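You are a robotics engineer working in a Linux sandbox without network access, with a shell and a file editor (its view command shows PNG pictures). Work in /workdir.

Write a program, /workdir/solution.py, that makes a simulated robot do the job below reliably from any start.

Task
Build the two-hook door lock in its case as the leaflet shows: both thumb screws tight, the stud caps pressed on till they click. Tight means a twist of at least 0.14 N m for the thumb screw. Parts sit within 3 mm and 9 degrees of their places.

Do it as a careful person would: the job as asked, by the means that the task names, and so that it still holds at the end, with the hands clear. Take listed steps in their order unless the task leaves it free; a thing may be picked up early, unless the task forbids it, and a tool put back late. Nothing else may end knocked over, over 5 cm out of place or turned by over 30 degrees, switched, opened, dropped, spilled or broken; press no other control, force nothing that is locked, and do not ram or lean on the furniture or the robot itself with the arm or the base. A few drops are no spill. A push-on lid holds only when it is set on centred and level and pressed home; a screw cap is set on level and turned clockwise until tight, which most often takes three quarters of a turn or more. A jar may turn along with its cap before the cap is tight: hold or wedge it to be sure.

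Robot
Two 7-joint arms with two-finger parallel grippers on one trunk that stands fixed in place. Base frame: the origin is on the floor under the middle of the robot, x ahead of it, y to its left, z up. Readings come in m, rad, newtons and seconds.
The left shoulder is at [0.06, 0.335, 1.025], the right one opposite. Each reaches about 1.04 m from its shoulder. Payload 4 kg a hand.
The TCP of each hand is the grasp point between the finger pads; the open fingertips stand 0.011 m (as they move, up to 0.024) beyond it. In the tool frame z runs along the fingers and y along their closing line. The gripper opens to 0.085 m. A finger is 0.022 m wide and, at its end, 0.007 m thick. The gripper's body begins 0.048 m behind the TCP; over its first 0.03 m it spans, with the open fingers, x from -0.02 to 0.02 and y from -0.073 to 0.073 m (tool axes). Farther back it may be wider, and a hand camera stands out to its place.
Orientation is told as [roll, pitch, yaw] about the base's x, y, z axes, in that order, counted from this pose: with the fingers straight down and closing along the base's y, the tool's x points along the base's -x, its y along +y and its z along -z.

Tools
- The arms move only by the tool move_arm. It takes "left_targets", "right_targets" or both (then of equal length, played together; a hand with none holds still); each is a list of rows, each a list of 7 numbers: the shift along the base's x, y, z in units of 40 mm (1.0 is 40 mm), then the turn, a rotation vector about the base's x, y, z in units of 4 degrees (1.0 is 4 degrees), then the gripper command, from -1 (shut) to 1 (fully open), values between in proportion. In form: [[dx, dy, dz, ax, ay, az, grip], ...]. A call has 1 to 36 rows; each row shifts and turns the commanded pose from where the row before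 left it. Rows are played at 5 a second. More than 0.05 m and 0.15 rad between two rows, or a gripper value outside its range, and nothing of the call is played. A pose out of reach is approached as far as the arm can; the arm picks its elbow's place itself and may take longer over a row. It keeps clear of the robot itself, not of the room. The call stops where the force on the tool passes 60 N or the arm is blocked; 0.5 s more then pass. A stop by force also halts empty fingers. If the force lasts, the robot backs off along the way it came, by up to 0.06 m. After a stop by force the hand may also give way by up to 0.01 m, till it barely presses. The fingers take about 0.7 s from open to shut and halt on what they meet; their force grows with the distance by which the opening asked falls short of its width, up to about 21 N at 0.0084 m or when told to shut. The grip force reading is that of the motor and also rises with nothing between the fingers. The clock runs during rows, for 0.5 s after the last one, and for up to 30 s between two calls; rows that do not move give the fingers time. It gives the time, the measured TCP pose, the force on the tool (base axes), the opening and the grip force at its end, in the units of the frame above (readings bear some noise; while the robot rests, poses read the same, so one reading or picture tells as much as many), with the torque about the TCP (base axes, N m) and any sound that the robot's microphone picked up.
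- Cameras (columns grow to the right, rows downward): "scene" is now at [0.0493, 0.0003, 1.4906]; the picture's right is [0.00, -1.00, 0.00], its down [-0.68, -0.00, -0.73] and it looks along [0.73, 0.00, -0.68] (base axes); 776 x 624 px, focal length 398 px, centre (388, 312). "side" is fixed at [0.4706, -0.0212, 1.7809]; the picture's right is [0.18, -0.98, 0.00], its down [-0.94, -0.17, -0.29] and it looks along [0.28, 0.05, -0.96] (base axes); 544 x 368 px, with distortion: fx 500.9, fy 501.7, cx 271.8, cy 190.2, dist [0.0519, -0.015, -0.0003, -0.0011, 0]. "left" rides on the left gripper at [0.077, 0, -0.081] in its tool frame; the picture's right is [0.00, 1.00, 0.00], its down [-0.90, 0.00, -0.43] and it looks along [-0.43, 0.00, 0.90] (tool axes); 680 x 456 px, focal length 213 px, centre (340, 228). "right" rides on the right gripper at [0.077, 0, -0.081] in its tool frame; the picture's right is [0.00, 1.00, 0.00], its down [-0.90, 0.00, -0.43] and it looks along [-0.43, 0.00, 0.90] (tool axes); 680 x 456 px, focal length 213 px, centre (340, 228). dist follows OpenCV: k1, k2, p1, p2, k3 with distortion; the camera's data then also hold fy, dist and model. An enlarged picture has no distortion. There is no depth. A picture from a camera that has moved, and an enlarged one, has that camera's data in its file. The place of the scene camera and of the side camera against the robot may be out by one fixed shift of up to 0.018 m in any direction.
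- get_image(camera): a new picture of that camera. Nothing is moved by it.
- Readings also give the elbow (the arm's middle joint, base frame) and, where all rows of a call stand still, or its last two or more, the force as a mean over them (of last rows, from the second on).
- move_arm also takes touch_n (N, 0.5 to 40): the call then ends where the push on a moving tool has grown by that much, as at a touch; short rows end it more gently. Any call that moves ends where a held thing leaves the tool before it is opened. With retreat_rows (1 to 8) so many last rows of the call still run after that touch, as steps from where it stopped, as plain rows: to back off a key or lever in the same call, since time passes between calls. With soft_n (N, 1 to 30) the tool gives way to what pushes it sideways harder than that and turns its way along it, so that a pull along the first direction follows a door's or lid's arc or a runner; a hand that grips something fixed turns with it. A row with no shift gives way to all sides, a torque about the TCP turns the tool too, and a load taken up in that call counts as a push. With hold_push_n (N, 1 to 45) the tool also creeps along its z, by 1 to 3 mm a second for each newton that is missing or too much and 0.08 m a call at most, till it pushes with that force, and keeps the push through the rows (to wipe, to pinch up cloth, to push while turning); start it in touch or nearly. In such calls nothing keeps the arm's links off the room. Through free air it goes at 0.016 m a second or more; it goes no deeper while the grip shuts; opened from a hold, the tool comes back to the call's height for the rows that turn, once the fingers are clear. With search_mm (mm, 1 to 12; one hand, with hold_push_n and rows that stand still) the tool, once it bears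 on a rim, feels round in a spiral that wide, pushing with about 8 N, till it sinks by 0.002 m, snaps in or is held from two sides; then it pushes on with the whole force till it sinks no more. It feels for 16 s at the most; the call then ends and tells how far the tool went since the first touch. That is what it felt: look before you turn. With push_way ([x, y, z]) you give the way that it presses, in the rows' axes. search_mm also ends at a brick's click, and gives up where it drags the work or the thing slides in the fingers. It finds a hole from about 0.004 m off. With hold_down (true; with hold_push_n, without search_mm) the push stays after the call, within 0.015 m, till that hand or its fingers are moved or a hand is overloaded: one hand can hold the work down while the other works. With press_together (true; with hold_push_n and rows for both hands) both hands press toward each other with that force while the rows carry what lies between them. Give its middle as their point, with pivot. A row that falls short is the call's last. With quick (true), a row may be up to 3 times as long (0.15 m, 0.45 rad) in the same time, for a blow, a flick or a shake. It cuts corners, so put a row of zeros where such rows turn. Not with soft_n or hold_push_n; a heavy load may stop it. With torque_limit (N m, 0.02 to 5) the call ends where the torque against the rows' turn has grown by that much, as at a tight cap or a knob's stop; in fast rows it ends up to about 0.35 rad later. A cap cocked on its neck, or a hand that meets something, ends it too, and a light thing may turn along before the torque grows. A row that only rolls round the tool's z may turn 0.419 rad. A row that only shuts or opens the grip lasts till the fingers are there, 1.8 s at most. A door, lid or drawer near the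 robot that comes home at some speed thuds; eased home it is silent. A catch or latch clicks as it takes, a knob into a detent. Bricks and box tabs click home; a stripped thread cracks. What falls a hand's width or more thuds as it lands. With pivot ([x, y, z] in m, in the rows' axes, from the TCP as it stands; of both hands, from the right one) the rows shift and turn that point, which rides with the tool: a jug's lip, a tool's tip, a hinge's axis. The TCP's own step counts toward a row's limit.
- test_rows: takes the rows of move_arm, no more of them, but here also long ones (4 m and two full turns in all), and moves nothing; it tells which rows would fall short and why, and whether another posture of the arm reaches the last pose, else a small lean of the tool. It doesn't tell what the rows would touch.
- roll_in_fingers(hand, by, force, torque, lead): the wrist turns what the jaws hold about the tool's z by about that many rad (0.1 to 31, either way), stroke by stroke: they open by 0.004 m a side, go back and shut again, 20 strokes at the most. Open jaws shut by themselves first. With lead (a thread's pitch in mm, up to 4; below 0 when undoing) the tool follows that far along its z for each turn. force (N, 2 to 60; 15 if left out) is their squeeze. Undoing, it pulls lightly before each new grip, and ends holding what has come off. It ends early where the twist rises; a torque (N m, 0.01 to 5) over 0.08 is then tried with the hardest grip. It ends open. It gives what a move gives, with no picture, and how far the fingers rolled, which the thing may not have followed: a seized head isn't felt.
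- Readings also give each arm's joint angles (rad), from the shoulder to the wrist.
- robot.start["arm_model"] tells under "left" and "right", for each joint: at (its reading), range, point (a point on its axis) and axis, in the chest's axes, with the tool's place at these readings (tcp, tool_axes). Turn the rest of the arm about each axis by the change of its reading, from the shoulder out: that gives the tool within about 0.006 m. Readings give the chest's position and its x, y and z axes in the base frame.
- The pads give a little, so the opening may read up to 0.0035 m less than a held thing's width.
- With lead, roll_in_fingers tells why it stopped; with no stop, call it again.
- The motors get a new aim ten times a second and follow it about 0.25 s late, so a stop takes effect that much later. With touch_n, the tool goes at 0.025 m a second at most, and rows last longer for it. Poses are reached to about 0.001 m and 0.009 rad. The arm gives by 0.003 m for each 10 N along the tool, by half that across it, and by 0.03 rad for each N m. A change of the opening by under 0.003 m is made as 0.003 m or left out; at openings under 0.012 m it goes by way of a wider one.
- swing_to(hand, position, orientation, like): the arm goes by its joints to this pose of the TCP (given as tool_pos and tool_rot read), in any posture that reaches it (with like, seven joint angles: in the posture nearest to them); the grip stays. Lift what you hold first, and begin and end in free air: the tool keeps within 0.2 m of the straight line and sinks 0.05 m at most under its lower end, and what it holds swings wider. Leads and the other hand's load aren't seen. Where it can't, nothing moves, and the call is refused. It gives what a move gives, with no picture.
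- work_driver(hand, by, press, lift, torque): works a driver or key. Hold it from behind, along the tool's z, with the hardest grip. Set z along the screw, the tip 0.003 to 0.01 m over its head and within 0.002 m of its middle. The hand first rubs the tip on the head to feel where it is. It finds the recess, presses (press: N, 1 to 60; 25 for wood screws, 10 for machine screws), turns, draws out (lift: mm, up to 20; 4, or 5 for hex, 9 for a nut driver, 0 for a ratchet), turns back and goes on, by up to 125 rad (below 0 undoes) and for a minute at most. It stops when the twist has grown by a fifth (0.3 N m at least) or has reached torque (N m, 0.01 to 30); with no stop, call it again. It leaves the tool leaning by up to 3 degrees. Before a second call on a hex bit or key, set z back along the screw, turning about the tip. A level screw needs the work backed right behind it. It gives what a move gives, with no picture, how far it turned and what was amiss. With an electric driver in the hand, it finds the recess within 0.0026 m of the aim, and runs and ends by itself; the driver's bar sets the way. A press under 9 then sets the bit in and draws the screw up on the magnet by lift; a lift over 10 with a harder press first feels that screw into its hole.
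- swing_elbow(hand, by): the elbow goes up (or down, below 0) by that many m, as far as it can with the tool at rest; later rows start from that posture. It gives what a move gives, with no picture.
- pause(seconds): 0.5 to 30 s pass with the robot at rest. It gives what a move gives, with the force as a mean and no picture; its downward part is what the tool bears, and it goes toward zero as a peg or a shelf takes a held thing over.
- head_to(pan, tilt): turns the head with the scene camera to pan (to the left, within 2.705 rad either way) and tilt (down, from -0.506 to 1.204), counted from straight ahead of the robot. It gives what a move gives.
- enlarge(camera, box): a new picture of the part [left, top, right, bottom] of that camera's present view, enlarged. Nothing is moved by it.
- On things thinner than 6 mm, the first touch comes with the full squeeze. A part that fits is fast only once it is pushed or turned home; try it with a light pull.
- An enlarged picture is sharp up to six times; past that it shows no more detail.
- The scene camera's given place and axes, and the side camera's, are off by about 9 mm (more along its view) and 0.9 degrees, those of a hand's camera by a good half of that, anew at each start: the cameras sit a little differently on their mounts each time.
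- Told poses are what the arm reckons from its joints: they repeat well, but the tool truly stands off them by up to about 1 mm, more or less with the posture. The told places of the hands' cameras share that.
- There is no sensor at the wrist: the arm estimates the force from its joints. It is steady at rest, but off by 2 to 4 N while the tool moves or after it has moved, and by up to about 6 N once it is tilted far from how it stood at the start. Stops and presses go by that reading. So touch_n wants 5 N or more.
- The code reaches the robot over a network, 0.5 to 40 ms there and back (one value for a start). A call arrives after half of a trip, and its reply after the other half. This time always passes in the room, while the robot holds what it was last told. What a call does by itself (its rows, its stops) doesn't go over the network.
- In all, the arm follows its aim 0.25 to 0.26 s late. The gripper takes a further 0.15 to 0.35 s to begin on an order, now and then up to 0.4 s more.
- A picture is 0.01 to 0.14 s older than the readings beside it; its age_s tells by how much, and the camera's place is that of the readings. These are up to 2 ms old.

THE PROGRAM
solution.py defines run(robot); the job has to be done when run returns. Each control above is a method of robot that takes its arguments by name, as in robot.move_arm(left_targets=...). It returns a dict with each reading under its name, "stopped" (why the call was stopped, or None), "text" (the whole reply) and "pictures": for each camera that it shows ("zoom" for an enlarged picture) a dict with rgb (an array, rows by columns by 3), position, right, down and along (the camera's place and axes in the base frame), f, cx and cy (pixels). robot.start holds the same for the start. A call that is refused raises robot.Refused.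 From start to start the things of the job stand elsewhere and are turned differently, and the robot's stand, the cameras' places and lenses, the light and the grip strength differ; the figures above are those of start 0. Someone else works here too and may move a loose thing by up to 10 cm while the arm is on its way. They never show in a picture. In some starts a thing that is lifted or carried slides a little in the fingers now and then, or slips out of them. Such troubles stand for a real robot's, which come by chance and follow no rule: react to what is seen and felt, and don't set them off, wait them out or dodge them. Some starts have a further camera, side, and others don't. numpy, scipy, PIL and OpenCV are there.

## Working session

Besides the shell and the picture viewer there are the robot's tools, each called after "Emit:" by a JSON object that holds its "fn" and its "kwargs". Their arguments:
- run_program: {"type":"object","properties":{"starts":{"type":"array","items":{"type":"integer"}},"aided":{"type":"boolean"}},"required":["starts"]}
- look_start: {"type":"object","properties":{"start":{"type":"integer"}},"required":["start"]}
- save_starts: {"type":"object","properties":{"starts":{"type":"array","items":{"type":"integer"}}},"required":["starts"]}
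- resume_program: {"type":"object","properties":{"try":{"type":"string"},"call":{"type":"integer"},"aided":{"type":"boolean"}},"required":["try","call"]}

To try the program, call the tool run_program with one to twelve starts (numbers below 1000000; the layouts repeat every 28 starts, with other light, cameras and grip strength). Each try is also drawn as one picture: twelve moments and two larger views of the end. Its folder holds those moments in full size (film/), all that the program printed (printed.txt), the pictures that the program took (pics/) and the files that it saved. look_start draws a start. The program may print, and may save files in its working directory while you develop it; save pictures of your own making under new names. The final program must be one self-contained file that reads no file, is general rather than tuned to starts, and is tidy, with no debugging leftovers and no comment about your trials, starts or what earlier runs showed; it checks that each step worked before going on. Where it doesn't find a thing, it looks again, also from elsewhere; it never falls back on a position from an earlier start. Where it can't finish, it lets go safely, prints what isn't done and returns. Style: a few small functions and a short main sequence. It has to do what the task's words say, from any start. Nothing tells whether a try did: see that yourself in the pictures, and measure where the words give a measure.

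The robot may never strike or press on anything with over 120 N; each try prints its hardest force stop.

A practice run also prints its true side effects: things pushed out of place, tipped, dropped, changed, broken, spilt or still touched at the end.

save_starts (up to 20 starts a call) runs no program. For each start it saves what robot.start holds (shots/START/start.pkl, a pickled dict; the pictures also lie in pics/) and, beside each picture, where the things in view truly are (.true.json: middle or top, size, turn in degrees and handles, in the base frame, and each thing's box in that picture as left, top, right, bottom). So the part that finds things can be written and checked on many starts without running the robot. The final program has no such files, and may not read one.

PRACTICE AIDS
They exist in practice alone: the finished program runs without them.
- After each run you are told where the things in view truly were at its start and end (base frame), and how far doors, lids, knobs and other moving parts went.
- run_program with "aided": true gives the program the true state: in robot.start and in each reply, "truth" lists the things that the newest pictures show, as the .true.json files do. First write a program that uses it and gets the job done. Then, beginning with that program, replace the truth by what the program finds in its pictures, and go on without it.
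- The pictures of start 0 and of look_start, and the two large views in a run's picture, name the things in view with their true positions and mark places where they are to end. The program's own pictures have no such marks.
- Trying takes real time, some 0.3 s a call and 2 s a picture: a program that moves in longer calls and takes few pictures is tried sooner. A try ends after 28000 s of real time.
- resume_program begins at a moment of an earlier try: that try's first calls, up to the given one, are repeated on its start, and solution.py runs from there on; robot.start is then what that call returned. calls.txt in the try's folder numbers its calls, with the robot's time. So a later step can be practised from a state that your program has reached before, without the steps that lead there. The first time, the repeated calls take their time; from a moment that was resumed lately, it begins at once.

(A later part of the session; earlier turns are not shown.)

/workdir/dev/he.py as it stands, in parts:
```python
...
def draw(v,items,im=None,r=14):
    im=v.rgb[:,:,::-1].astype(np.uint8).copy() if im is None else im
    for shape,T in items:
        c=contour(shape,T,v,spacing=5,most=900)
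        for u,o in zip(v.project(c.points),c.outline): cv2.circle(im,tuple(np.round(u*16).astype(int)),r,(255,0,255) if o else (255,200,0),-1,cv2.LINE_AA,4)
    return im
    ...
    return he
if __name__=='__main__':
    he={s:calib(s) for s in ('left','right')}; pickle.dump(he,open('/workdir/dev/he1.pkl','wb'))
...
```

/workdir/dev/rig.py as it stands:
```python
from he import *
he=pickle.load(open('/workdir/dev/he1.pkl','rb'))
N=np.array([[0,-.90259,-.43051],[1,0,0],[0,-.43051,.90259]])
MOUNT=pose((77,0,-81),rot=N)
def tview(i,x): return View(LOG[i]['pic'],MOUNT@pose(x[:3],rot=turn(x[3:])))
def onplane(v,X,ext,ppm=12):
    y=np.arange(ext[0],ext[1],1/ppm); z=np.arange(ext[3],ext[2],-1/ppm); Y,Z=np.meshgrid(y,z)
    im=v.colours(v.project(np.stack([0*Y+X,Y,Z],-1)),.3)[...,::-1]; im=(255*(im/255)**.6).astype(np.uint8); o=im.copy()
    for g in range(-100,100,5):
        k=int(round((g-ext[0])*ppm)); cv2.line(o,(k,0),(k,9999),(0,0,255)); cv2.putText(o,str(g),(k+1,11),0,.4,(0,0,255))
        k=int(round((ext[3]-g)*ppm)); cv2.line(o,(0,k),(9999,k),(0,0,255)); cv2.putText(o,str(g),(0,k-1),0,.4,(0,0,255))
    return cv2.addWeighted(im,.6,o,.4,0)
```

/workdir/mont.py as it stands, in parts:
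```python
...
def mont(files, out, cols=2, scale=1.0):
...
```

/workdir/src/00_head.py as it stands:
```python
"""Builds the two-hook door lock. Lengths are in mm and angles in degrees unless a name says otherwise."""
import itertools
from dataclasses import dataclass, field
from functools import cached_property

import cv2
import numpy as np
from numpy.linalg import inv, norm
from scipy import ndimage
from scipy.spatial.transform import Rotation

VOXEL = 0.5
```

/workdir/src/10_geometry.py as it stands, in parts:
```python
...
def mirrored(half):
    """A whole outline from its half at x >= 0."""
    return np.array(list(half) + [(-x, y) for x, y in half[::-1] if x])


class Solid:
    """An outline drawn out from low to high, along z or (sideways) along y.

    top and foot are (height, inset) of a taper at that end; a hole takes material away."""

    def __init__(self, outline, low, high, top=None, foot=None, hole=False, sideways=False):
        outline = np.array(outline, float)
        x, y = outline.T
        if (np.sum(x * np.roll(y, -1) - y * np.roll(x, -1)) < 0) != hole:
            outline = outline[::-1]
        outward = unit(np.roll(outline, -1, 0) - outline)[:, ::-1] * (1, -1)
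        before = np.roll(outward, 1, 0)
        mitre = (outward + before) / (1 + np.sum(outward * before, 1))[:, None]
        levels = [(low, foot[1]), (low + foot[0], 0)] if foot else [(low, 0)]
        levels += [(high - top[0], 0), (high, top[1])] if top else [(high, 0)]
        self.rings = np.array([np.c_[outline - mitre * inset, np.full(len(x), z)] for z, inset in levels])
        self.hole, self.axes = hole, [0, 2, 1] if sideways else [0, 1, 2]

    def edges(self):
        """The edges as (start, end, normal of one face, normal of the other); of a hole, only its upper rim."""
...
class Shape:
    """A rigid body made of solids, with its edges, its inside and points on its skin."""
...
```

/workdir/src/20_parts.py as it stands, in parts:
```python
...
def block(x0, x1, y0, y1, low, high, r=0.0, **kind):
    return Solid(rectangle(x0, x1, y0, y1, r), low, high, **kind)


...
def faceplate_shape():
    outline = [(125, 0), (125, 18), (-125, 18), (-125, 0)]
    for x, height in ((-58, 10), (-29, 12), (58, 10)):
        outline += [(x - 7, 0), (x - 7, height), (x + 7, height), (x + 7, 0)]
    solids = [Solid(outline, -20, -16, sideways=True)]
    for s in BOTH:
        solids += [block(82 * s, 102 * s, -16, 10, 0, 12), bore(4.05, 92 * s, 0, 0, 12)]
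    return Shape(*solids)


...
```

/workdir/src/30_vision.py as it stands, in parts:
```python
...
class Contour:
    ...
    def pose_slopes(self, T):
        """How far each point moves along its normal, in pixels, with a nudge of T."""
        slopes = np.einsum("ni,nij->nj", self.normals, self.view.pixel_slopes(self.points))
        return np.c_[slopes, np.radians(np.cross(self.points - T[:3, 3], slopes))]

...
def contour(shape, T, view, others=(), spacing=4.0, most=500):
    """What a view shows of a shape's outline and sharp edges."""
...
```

View /workdir/tmp/a.png

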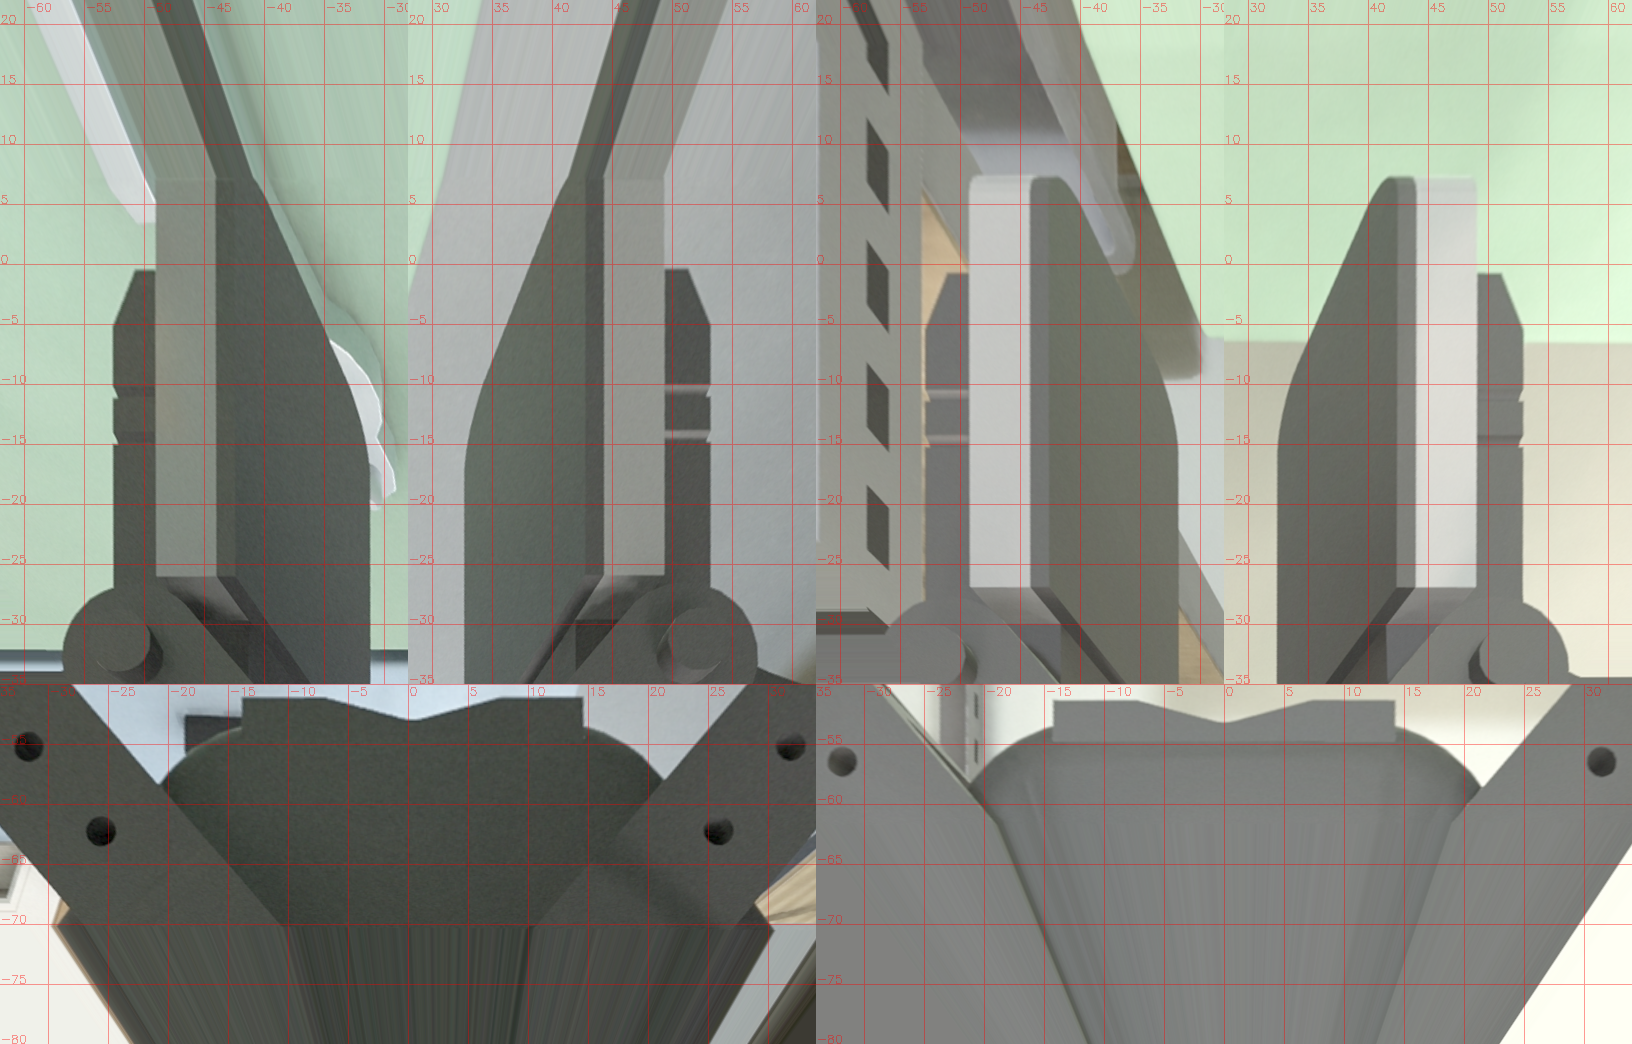

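```bash
cd /workdir; sed -i 's/hole=False, sideways=False/hole=False, along="z"/; s/hole, \[0, 2, 1\] if sideways else \[0, 1, 2\]/hole, {"x": [2, 1, 0], "y": [0, 2, 1], "z": [0, 1, 2]}[along]/; s/from low to high, along z or (sideways) along y./from low to high along an axis, whose place in the outline z then takes./' src/10_geometry.py; sed -i 's/sideways=True/along="y"/' src/20_parts.py dev/pm.py
cat > dev/rigfit.py <<'EOF'
from rig import *
PAR={}
def P(n,v): return PAR.setdefault(n,float(v))
def rigsolids():
    r=P('r',5); tip=11; x=11
    o=[(x,P('z0',-26.5))]+[(x-r+r*np.cos(a),tip-r+r*np.sin(a)) for a in np.radians([0,22.5,45,67.5,90])]
    o=mirrored(o); S=[]
    for s in (-1,1):
        S+=[Solid(o,*sorted((s*P('y0',42.6),s*P('y1',44.1))),along='y'),Solid(o,*sorted((s*P('y1',44.1),s*P('y2',49.1))),along='y')]
    palm=mirrored([(P('pw',14.2),-55),(P('pw',14.2),P('pz',-51.3)),(P('nw',7.4),P('pz',-51.3)),(0,P('nz',-53.1))])[:,::-1]
    return S+[Solid(palm,P('px',15)-3,P('px',15),along='x')]
LINK=Shape(block(-15,15,-47,-62,-50,-29),block(-15,15,47,62,-50,-29),block(-15,15,-36,-62,-60,-38),block(-15,15,36,62,-60,-38),block(-20,20,-25,25,-75,-55))
def fit(groups,free=True,quiet=False):
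    rigsolids(); names=list(PAR) if free else []; p0=np.array([PAR[n] for n in names]); H=np.array([g[0] for g in groups]); H0=H.copy(); n6=6*len(H)
    for it,sig in enumerate([8,6,4,3,2,2,1.5,1,1,1,1]):
        sh=Shape(*rigsolids()); dS=[]
        for n in names: PAR[n]+=.01; dS.append(Shape(*rigsolids())); PAR[n]-=.01
        A=np.zeros((n6+len(names),)*2); b=np.zeros(len(A)); st=[]
        for g,(_,ids) in enumerate(groups):
            for i in ids:
                v=tview(i,H[g]); c=contour(sh,np.eye(4),v,[(LINK,np.eye(4))]); s=sig
                w,S=c.edges(int(3*s)+1); W=S*np.exp(-w**2/2/s/s); tot=W.sum(1); r=(W*w).sum(1)/(tot+1e-9); wt=tot/(tot+.15)
                J=np.zeros((len(r),len(A))); jc=-c.pose_slopes(v.camera); R=v.camera[:3,:3]; J[:,g*6:g*6+6]=np.c_[jc[:,:3]@R,jc[:,3:]@R]
                a,d=sh.edges[:,0],sh.edges[:,1]-sh.edges[:,0]; t=np.clip(((c.points[:,None]-a)*d).sum(2)/(d*d).sum(1),0,1); e=norm(a+t[...,None]*d-c.points[:,None],axis=2).argmin(1); t=t[np.arange(len(e)),e][:,None]
                for k,o in enumerate(dS): J[:,n6+k]=(((o.edges[e,0]*(1-t)+o.edges[e,1]*t)-c.points)/.01*-jc[:,:3]).sum(1)
                q=wt/(s*s*4); A+=J.T@(J*q[:,None]); b+=J.T@(q*r); st.append((round(float(np.mean(wt>.5)),2),round(float(np.sqrt(np.average(r*r,weights=wt))),2)))
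        cur=np.r_[(H-H0).ravel(),np.array([PAR[n] for n in names])-p0]; pr=1/np.r_[np.tile([.3,1,1.5,.04,.06,.08] if free else [9,9,9,2,2,2],len(H)),[3 if n[0] in 'pn' else .5 for n in names]]**2
        x=cur+np.linalg.solve(A+np.diag(pr),b-pr*cur); H=H0+x[:n6].reshape(-1,6)
        for n,val in zip(names,p0+x[n6:]): PAR[n]=val
    print(H.round(2),(H-H0).round(2),st,np.sqrt(np.diag(inv(A+np.diag(pr)))).round(2),{k:round(v,2) for k,v in PAR.items()},sep='\n'); return H
if __name__=='__main__':
    G=[(he['left'],[1,2,3]),(he['left'],[9,10,11]),(he['right'],[99,100,101]),(he['right'],[107,108,109])]
    H=fit(G); H=fit([(h,g[1]) for h,g in zip(H,G)],False); print((H-[g[0] for g in G]).round(2))
    sh=Shape(*rigsolids())
    mont([draw(tview(i,H[g]),[(sh,np.eye(4))]) for g,i in ((0,1),(0,3),(2,100),(2,101))],'/workdir/tmp/a.png',2,1)
EOF
python3 dev/rigfit.py
```

```text
[[ 2.38  4.62 -8.78  0.15  0.6  -0.08]
 [ 2.39  4.62 -8.74  0.15  0.6  -0.08]
 [ 1.59 -0.92 -1.88  0.4   0.05 -0.28]
 [ 1.58 -1.14 -2.24  0.33  0.05 -0.28]]
[[-0.16  0.14 -0.94 -0.02  0.03  0.02]
 [-0.15  0.14 -0.9  -0.02  0.03  0.03]
 [ 0.16 -0.31 -0.24 -0.01 -0.02 -0.01]
 [ 0.15 -0.54 -0.61 -0.08 -0.02 -0.01]]
[(0.81, 0.26), (0.95, 0.16), (0.88, 0.28), (0.82, 0.28), (0.96, 0.16), (0.89, 0.28), (0.93, 0.43), (0.93, 0.3), (0.94, 0.42), (0.93, 0.45), (0.93, 0.34), (0.94, 0.41)]
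[0.09 0.07 0.16 0.04 0.04 0.03 0.09 0.07 0.16 0.04 0.04 0.03 0.08 0.07
 0.15 0.03 0.04 0.02 0.08 0.07 0.15 0.03 0.04 0.02 0.1  0.06 0.05 0.06
 0.07 0.12 0.25 0.28 0.23 0.43]
{'r': np.float64(4.72), 'z0': np.float64(-26.58), 'y0': np.float64(42.76), 'y1': np.float64(44.33), 'y2': np.float64(49.4), 'pw': np.float64(15.16), 'pz': np.float64(-49.57), 'nw': np.float64(7.79), 'nz': np.float64(-51.64), 'px': np.float64(11.47)}
[[ 2.3   4.47 -8.74  0.07  0.63 -0.09]
 [ 2.29  4.49 -8.71  0.08  0.64 -0.09]
 [ 1.64 -0.96 -1.86  0.38  0.02 -0.27]
 [ 1.64 -1.44 -2.14  0.14  0.02 -0.27]]
[[-0.08 -0.14  0.04 -0.08  0.04 -0.01]
 [-0.09 -0.13  0.03 -0.08  0.04 -0.01]
 [ 0.06 -0.04  0.01 -0.03 -0.02  0.01]
 [ 0.06 -0.3   0.1  -0.19 -0.03  0.01]]
[(0.8, 0.21), (0.94, 0.14), (0.89, 0.25), (0.82, 0.24), (0.96, 0.16), (0.89, 0.29), (0.93, 0.42), (0.93, 0.27), (0.94, 0.43), (0.93, 0.4), (0.93, 0.28), (0.94, 0.34)]
[0.13 0.12 0.04 0.07 0.06 0.03 0.13 0.12 0.04 0.07 0.06 0.03 0.11 0.09
 0.04 0.06 0.05 0.03 0.11 0.09 0.04 0.06 0.05 0.03]
{'r': np.float64(4.72), 'z0': np.float64(-26.58), 'y0': np.float64(42.76), 'y1': np.float64(44.33), 'y2': np.float64(49.4), 'pw': np.float64(15.16), 'pz': np.float64(-49.57), 'nw': np.float64(7.79), 'nz': np.float64(-51.64), 'px': np.float64(11.47)}
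[[-0.24 -0.01 -0.9  -0.1   0.07  0.02]
 [-0.24  0.01 -0.87 -0.1   0.07  0.02]
 [ 0.21 -0.35 -0.23 -0.03 -0.05  0.  ]
 [ 0.21 -0.84 -0.51 -0.27 -0.05 -0.  ]]
```

View /workdir/tmp/a.png

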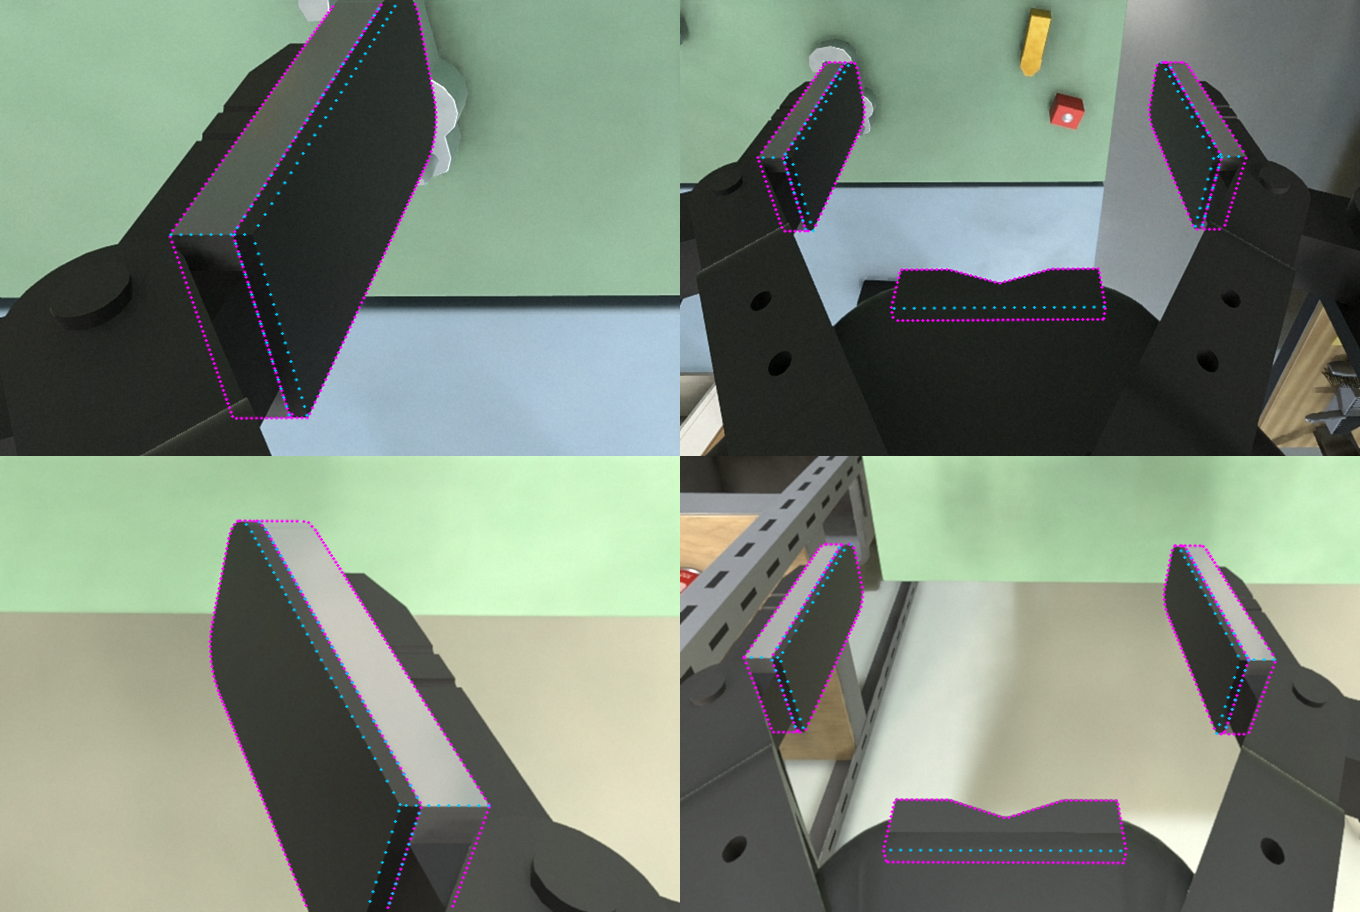

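```bash
cd /workdir && ls -la && ls src dev runs && wc -l src/* dev/*.py
```

```text
total 52
drwxr-xr-x  9 agent agent 4096 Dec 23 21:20 .
drwxr-xr-x 22 root  root  4096 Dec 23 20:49 ..
drwxr-xr-x  2 agent agent 4096 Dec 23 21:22 dev
-rw-r--r--  1 agent agent  632 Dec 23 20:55 mont.py
drwxr-xr-x  2 agent agent 4096 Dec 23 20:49 pics
drwxr-xr-x  5 agent agent 4096 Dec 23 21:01 runs
drwxr-xr-x 16 agent agent 4096 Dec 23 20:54 shots
-rw-r--r--  1 agent agent 5376 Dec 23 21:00 solution.py
drwxr-xr-x  2 agent agent 4096 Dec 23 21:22 src
drwxr-xr-x  3 agent agent 4096 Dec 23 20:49 start0
drwxr-xr-x  2 agent agent 4096 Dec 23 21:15 tmp
dev:
ba.py
ex1.py
ex2.py
exlib.py
he.py
he0.pkl
he1.pkl
meas.py
pm.py
rect.py
rig.py
rigfit.py
show.py

runs:
002_start0
003_start0
004_start0

src:
00_head.py
10_geometry.py
20_parts.py
30_vision.py
   12 src/00_head.py
  146 src/10_geometry.py
   96 src/20_parts.py
   98 src/30_vision.py
   36 dev/ba.py
   25 dev/ex1.py
   45 dev/ex2.py
   50 dev/exlib.py
   46 dev/he.py
   62 dev/meas.py
   71 dev/pm.py
   24 dev/rect.py
   12 dev/rig.py
   35 dev/rigfit.py
   12 dev/show.py
  770 total
```

```bash
cd /workdir && cat src/00_head.py src/10_geometry.py src/20_parts.py src/30_vision.py
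```

```text
"""Builds the two-hook door lock. Lengths are in mm and angles in degrees unless a name says otherwise."""
import itertools
from dataclasses import dataclass, field
from functools import cached_property

import cv2
import numpy as np
from numpy.linalg import inv, norm
from scipy import ndimage
from scipy.spatial.transform import Rotation

VOXEL = 0.5
# ---------------------------------------------------------------- poses and solids

def pose(xyz=(0, 0, 0), yaw=0.0, rot=None):
    """A 4 x 4 pose from a place and either a yaw or a rotation matrix."""
    T = np.eye(4)
    T[:3, :3] = turn((0, 0, yaw)) if rot is None else rot
    T[:3, 3] = xyz
    return T


def turn(vector):
    return Rotation.from_rotvec(np.array(vector, float), degrees=True).as_matrix()


def turn_vector(rot):
    return Rotation.from_matrix(rot[:3, :3]).as_rotvec(degrees=True)


def apply(T, points):
    return np.asarray(points, float) @ T[:3, :3].T + T[:3, 3]


def nudge(T, step):
    """T shifted by step[:3] and turned about its own origin by step[3:]."""
    return pose(T[:3, 3] + step[:3], rot=turn(step[3:]) @ T[:3, :3])


def offset(T, origin):
    """The step that nudges origin to T."""
    return np.r_[T[:3, 3] - origin[:3, 3], turn_vector(T[:3, :3] @ origin[:3, :3].T)]


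def unit(v):
    return v / np.maximum(norm(v, axis=-1, keepdims=True), 1e-9)


def heading(degrees):
    return np.array([np.cos(np.radians(degrees)), np.sin(np.radians(degrees))])


def bearing(v):
    return np.degrees(np.arctan2(v[1], v[0]))


def circle(r, x=0.0, y=0.0, corners=28):
    return heading(np.arange(corners) * 360 / corners).T * r + (x, y)


def rectangle(x0, x1, y0, y1, r=0.0):
    (x0, x1), (y0, y1) = sorted((x0, x1)), sorted((y0, y1))
    corners = np.array([(x1 - r, y1 - r), (x0 + r, y1 - r), (x0 + r, y0 + r), (x1 - r, y0 + r)])
    if not r:
        return corners
    return np.array([c + r * heading(90 * k + a) for k, c in enumerate(corners) for a in (0, 30, 60, 90)])


def mirrored(half):
    """A whole outline from its half at x >= 0."""
    return np.array(list(half) + [(-x, y) for x, y in half[::-1] if x])


class Solid:
    """An outline drawn out from low to high along an axis, whose place in the outline z then takes.

    top and foot are (height, inset) of a taper at that end; a hole takes material away."""

    def __init__(self, outline, low, high, top=None, foot=None, hole=False, along="z"):
        outline = np.array(outline, float)
        x, y = outline.T
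        if (np.sum(x * np.roll(y, -1) - y * np.roll(x, -1)) < 0) != hole:
            outline = outline[::-1]
        outward = unit(np.roll(outline, -1, 0) - outline)[:, ::-1] * (1, -1)
        before = np.roll(outward, 1, 0)
        mitre = (outward + before) / (1 + np.sum(outward * before, 1))[:, None]
        levels = [(low, foot[1]), (low + foot[0], 0)] if foot else [(low, 0)]
        levels += [(high - top[0], 0), (high, top[1])] if top else [(high, 0)]
        self.rings = np.array([np.c_[outline - mitre * inset, np.full(len(x), z)] for z, inset in levels])
        self.hole, self.axes = hole, {"x": [2, 1, 0], "y": [0, 2, 1], "z": [0, 1, 2]}[along]

    def edges(self):
        """The edges as (start, end, normal of one face, normal of the other); of a hole, only its upper rim."""
        here, ahead = self.rings, np.roll(self.rings, -1, 1)
        sides = unit(np.cross(ahead[:-1] - here[:-1], here[1:] - here[:-1]))
        cap = np.broadcast_to((0.0, 0.0, 1.0), here[:1].shape)
        faces = np.concatenate([-cap, sides, cap])
        around = np.stack([here, ahead, faces[:-1], faces[1:]], 2)
        upright = np.stack([here[:-1], here[1:], sides, np.roll(sides, 1, 1)], 2)
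        edges = around[-1] if self.hole else np.concatenate([around, upright])
        return edges.reshape(-1, 4, 3)[..., self.axes]

    def stamp(self, filled, corner):
        """Draws the solid into a voxel grid."""
        grid = filled.transpose(self.axes)
        rings = (self.rings - corner[self.axes]) / VOXEL
        heights = rings[:, 0, 2]
        for k in range(max(0, round(heights[0]) - self.hole), min(grid.shape[2], round(heights[-1]) + 1 + self.hole)):
            at = np.interp(k, heights, np.arange(len(rings)))
            below = min(int(at), len(rings) - 2)
            outline = rings[below] + (at - below) * (rings[below + 1] - rings[below])
            mask = np.zeros(grid.shape[:2], np.uint8)
            cv2.fillPoly(mask, [np.round(outline[:, 1::-1] * 16).astype(np.int32)], 1, shift=4)
            grid[:, :, k][mask > 0] = not self.hole


class Shape:
    """A rigid body made of solids, with its edges, its inside and points on its skin."""

    def __init__(self, *solids):
        self.solids = solids
        self.edges = np.concatenate([s.edges() for s in solids])
        one, other = self.edges[:, 2], self.edges[:, 3]
        self.sharp = (np.sum(one * other, 1) < 0.6) | (np.maximum(one[:, 2], other[:, 2]) > 0.999)
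        self.low, self.high = self.edges[:, 0].min(0), self.edges[:, 0].max(0)
        self.middle, self.radius = (self.low + self.high) / 2, norm(self.high - self.low) / 2
        self.corner = self.low - 2 * VOXEL

    @cached_property
    def filled(self):
        grid = np.zeros(np.ceil((self.high - self.corner) / VOXEL).astype(int) + 3, bool)
        for solid in self.solids:
            solid.stamp(grid, self.corner)
        return grid

    @cached_property
    def core(self):
        return ndimage.binary_erosion(self.filled)

    @cached_property
    def skin(self):
        cells = np.argwhere(self.filled & ~self.core)
        cells = cells[np.random.default_rng(0).permutation(len(cells))]
        points = cells[np.unique(cells // 4, axis=0, return_index=True)[1]] * VOXEL + self.corner
        return np.clip(points, self.low, self.high)

    def hides(self, points, eye):
        """Which of the points lie behind this body as seen from the eye (all in its frame)."""
        way = unit(eye - points) + 1e-9
        cuts = np.stack([(self.low - points) / way, (self.high - points) / way])
        enter, leave = np.maximum(cuts.min(0).max(1), 0.5), cuts.max(0).min(1)
        hidden = np.zeros(len(points), bool)
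        crossing = np.flatnonzero(leave > enter)
        if len(crossing):
            steps = np.linspace(enter[crossing], leave[crossing], int(min(70, (leave - enter).max() / 0.7)) + 2)
            cells = np.round((points[crossing] + steps[..., None] * way[crossing] - self.corner) / VOXEL).astype(int)
            hidden[crossing] = self.core[cells[..., 0], cells[..., 1], cells[..., 2]].any(0)
        return hidden
# ---------------------------------------------------------------- the shapes of the parts

BEVEL = (0.3, 0.3)
BOTH = (-1, 1)


def pin(r, x, y, low, high, taper=(3.0, 1.2)):
    return Solid(circle(r, x, y), low, high, top=taper)


def bore(r, x, y, low, high):
    return Solid(circle(r, x, y), low, high, hole=True)


def block(x0, x1, y0, y1, low, high, r=0.0, **kind):
    return Solid(rectangle(x0, x1, y0, y1, r), low, high, **kind)


def case_shape():
    solids = [block(-110, 110, -31, 31, 0, 3, r=4, top=BEVEL), block(-20, 20, 28, 31, 0, 7.5, top=BEVEL),
              block(18, 40, -22.3, 1.3, 3, 6), block(19.6, 38.4, -20.7, -0.3, 3, 6, hole=True),
              block(-37.4, -20.6, -25, 4.3, 3, 6), block(-35.8, -22.2, -25, 2.7, 3, 6, hole=True),
              Solid(circle(14.8, 0, -5, 14), 3, 6), Solid(circle(13.4, 0, -5, 14), 3, 6, hole=True)]
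    for s in BOTH:
        solids += [block(20 * s, 110 * s, 28, 31, 0, 21, top=BEVEL), block(107 * s, 110 * s, -26.5, 31, 0, 21, top=BEVEL),
                   block(20.3 * s, 43.7 * s, 16.7, 28, 3, 6), block(21.9 * s, 42.1 * s, 18.3, 27.5, 3, 6, hole=True),
                   pin(6.5, 96 * s, 17, 3, 21, (0.5, 0.5)), bore(2.8, 96 * s, 17, 9, 21),
                   pin(3.5, 92 * s, -11, 3, 29), pin(4, 58 * s, -5, 3, 19.5)]
        solids += [pin(2, x * s, y, 3, 9, (2.5, 1)) for x, y in ((8.7, 13), (49.3, -22), (66.7, -22))]
    return Shape(*solids)


CRANK = [(6, 9.6), (6, 17), (4.2, 21.2), (0, 23)]


def hook_shape():
    boss = mirrored([(6, -9.6), (9.2, -6.3), (11, -2.3), (11, 2.3), (9.2, 6.3)] + CRANK)
    claw = [(-6, -38), (-2.9, -44), (4.1, -47), (13, -46), (19, -41), (21, -34), (20, -29.1), (14.1, -29.1),
            (13, -35), (10, -37), (6, -35)]
    return Shape(Solid(list(boss) + claw, 0, 9, top=BEVEL), bore(4.5, 0, 0, 0, 9), pin(2.5, 0, 17, 9, 17))


def hub_shape():
    disc = [(2, -11.8), (5.8, -10.5), (9, -7.9), (11.1, -4.4), (11.9, -0.5), (11.4, 3.4), (9.7, 6.9), (7, 9.5)]
    return Shape(Solid(mirrored(disc + CRANK), 0, 9, top=BEVEL), block(-4.65, 4.65, -4.65, 4.65, 0, 9, hole=True),
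                 pin(2.5, 0, 17, 9, 17))


def faceplate_shape():
    outline = [(125, 0), (125, 18), (-125, 18), (-125, 0)]
    for x, height in ((-58, 10), (-29, 12), (58, 10)):
        outline += [(x - 7, 0), (x - 7, height), (x + 7, height), (x + 7, 0)]
    solids = [Solid(outline, -20, -16, along="y")]
    for s in BOTH:
        solids += [block(82 * s, 102 * s, -16, 10, 0, 12), bore(4.05, 92 * s, 0, 0, 12)]
    return Shape(*solids)


def cover_shape():
    solids = [block(-110, 110, -29, 29, 0, 3, r=4, top=BEVEL), bore(6.5, 0, -7, 0, 3)]
    for s in BOTH:
        solids += [bore(3.3, 96 * s, 15, 0, 3), bore(4.1, 92 * s, -13, 0, 3), pin(3, 62 * s, 16, 3, 28, (3, 1))]
    return Shape(*solids)


def backplate_shape():
    return Shape(block(-76, 76, -24, 24, 0, 9, r=9, top=(0.5, 0.5)), bore(6.5, 0, -10, 0, 9), bore(9, -32, -8, 0, 9),
                 bore(3.55, -62, 13, 0, 9), bore(3.55, 62, 13, 0, 9))


def handle_shape():
    arch = mirrored([(34, 41.8), (42, 38.2), (46, 30), (47, 0), (36.3, 0), (34, 25), (29.2, 29.6)])
    foot = mirrored([(7.2, 44.3), (9, 54), (9, 62), (7.8, 66.5), (4.5, 69.8), (0, 71)])[:, ::-1]
    solids = [Solid(arch, -7, 7, top=(1, 1), foot=(1, 1), along="y")]
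    for s in BOTH:
        solids += [Solid(foot * (s, 1), 0, 8, top=(0.5, 0.5)), bore(3.55, 62 * s, 0, 0, 8)]
    return Shape(*solids)


def lever_shape():
    half = [(0, -9.5), (4.7, -8.2), (8.2, -4.7), (9.5, 0), (8.1, 5.1), (5, 28), (2.4, 31)]
    return Shape(Solid(mirrored(half)[:, ::-1], 0, 16, top=(0.6, 0.6)))


SHAPES = {
    "case": case_shape(), "hook": hook_shape(), "hub": hub_shape(), "faceplate": faceplate_shape(),
    "cover": cover_shape(), "backplate": backplate_shape(), "handle": handle_shape(), "lever": lever_shape(),
    "plunger": Shape(Solid(mirrored([(2, -21), (6, -15), (6, 21)]), 0, 11, top=BEVEL)),
    "detent": Shape(block(-8, 8, -9, 9, 0, 13.5, top=(0.5, 0.5), foot=(0.5, 0.5))),
    "guide": Shape(block(-9, 9, -4, 4, 0, 15.8, top=(0.5, 0.5), foot=(0.5, 0.5))),
    "bar": Shape(block(-70, 70, -6.5, 6.5, 0, 6, r=4.5, top=BEVEL), *(bore(3.35, x, 0, 0, 6) for x in (-58, 0, 58))),
    "screw": Shape(Solid(circle(9.9), 11, 22, top=(0.7, 0.7), foot=(0.7, 0.7)), Solid(circle(2.5), 0, 11)),
    "spindle": Shape(block(-4, 4, -4, 4, 0, 43, top=(2, 1.5))),
    "cylinder": Shape(Solid(circle(8.5), 0, 22, top=(0.7, 0.7), foot=(1.5, 1))),
    "cap": Shape(Solid(circle(7), 0, 11, top=(0.9, 2))),
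}
# ---------------------------------------------------------------- fitting shapes to pictures

class View:
    """A picture with its camera's pose, and the bodies that may stand in front of what is sought."""

    def __init__(self, picture, camera, gripper=()):
        self.rgb = np.asarray(picture["rgb"], np.float32)
        self.camera, self.eye, self.gripper = camera, camera[:3, 3], list(gripper)
        self.f, self.centre = picture["f"], np.array([picture["cx"], picture["cy"]]) - 0.5
        self.size = np.array(self.rgb.shape[1::-1])
        self.blurred = {}

    def project(self, points):
        local = (points - self.eye) @ self.camera[:3, :3]
        return self.f * local[..., :2] / np.maximum(local[..., 2:], 1.0) + self.centre

    def pixel_slopes(self, points):
        """How each point's pixel moves with the point: N x 2 x 3."""
        axes = self.camera[:3, :3].T
        local = (points - self.eye) @ axes.T
        return self.f / local[:, 2, None, None] * (axes[:2] - (local[:, :2] / local[:, 2:])[..., None] * axes[2])

    def scale(self, point):
        """Pixels per mm at a point."""
        return self.f / max(1.0, (point - self.eye) @ self.camera[:3, 2])

    def colours(self, pixels, blur=0.8):
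        if blur not in self.blurred:
            self.blurred[blur] = cv2.GaussianBlur(self.rgb, (0, 0), blur)
        flat = pixels.reshape(len(pixels), -1, 2).astype(np.float32)
        values = cv2.remap(self.blurred[blur], flat, None, cv2.INTER_LINEAR, borderMode=cv2.BORDER_REPLICATE)
        return values.reshape(pixels.shape[:-1] + (3,))

    def shows(self, points, others=()):
        """Which points are in the picture and behind neither the gripper nor the other (shape, pose) pairs."""
        pixels = self.project(points)
        shown = np.all((pixels > 3) & (pixels < self.size - 4), 1)
        for shape, T in self.gripper + list(others):
            back = inv(T)
            shown[shown] = ~shape.hides(apply(back, points[shown]), apply(back, self.eye))
        return shown


def greenness(rgb):
    """From 0 to 1: how much a colour is that of the table."""
    red, green, blue = np.moveaxis(rgb, -1, 0)
    return np.clip(((green - np.maximum(red, blue)) / (green + 15) - 0.02) / 0.05, 0, 1)


@dataclass
class Contour:
    """Points on the edges of a body that a view shows, their outward normals there, and which lie on its outline."""
    view: View
    points: np.ndarray
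    normals: np.ndarray
    outline: np.ndarray

    def pose_slopes(self, T):
        """How far each point moves along its normal, in pixels, with a nudge of T."""
        slopes = np.einsum("ni,nij->nj", self.normals, self.view.pixel_slopes(self.points))
        return np.c_[slopes, np.radians(np.cross(self.points - T[:3, 3], slopes))]

    def edges(self, reach):
        """The picture's edges along each normal: their offsets in pixels, and strengths from 0 to 1."""
        along = np.arange(-reach - 4, reach + 5)
        across = self.normals[:, None, ::-1] * (1, -1) * np.array([-1.5, 0, 1.5])[:, None]
        line = self.view.project(self.points)[:, None] + along[:, None] * self.normals[:, None]
        profile = self.view.colours(line[:, :, None] + across[:, None]).mean(2)
        slope = norm(profile[:, 4:-2] - profile[:, 2:-4], axis=2) / 2
        left, mid, right = slope[:, :-2], slope[:, 1:-1], slope[:, 2:]
        peak = (mid > left) & (mid >= right)
        where = along[4:-4] + peak * (left - right) / np.minimum(2 * (left - 2 * mid + right), -1e-6)
        strength = peak * mid ** 2 / (mid ** 2 + 5.0 ** 2) * (mid / (ndimage.maximum_filter1d(mid, 7, axis=1) + 1e-6)) ** 2
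        green = greenness(profile)
        onto_table = (green[:, 7:-1] - green[:, 1:-7]) * np.where(self.outline, 1, -1)[:, None]
        return where, strength * np.where(self.outline[:, None], 0.6 + 0.4 * onto_table, 0.6 + 0.2 * np.minimum(onto_table, 0))


def contour(shape, T, view, others=(), spacing=4.0, most=500):
    """What a view shows of a shape's outline and sharp edges."""
    start, end, one, other = shape.edges.transpose(1, 0, 2)
    sight = apply(inv(T), view.eye) - start
    facing = (np.sum(one * sight, 1) > 0).astype(int) + (np.sum(other * sight, 1) > 0)
    seen = np.flatnonzero((facing == 1) | (facing == 2) & shape.sharp)
    a, b = apply(T, start[seen]), apply(T, end[seen])
    run = view.project(b) - view.project(a)
    length = np.minimum(norm(run, axis=1), 3000) / facing[seen] + 1e-9
    ends = np.cumsum(length)
    marks = np.arange(spacing / 2, ends[-1], max(spacing, ends[-1] / (3 * most)))
    k = np.searchsorted(ends, marks)
    points = b[k] - ((ends[k] - marks) / length[k])[:, None] * (b - a)[k]
    keep = np.flatnonzero(view.shows(points, [(shape, T)] + list(others)))
    keep = keep[np.linspace(0, len(keep) - 1, min(most, len(keep))).astype(int)]
    points, k = points[keep], k[keep]
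    normals = unit(run[k])[:, ::-1] * (1, -1)
    outward = np.einsum("nij,nj->ni", view.pixel_slopes(points), (one + other)[seen[k]] @ T[:3, :3].T)
    normals *= np.where(np.sum(normals * outward, 1) < 0, -1, 1)[:, None]
    return Contour(view, points, normals, facing[seen[k]] == 1)
```

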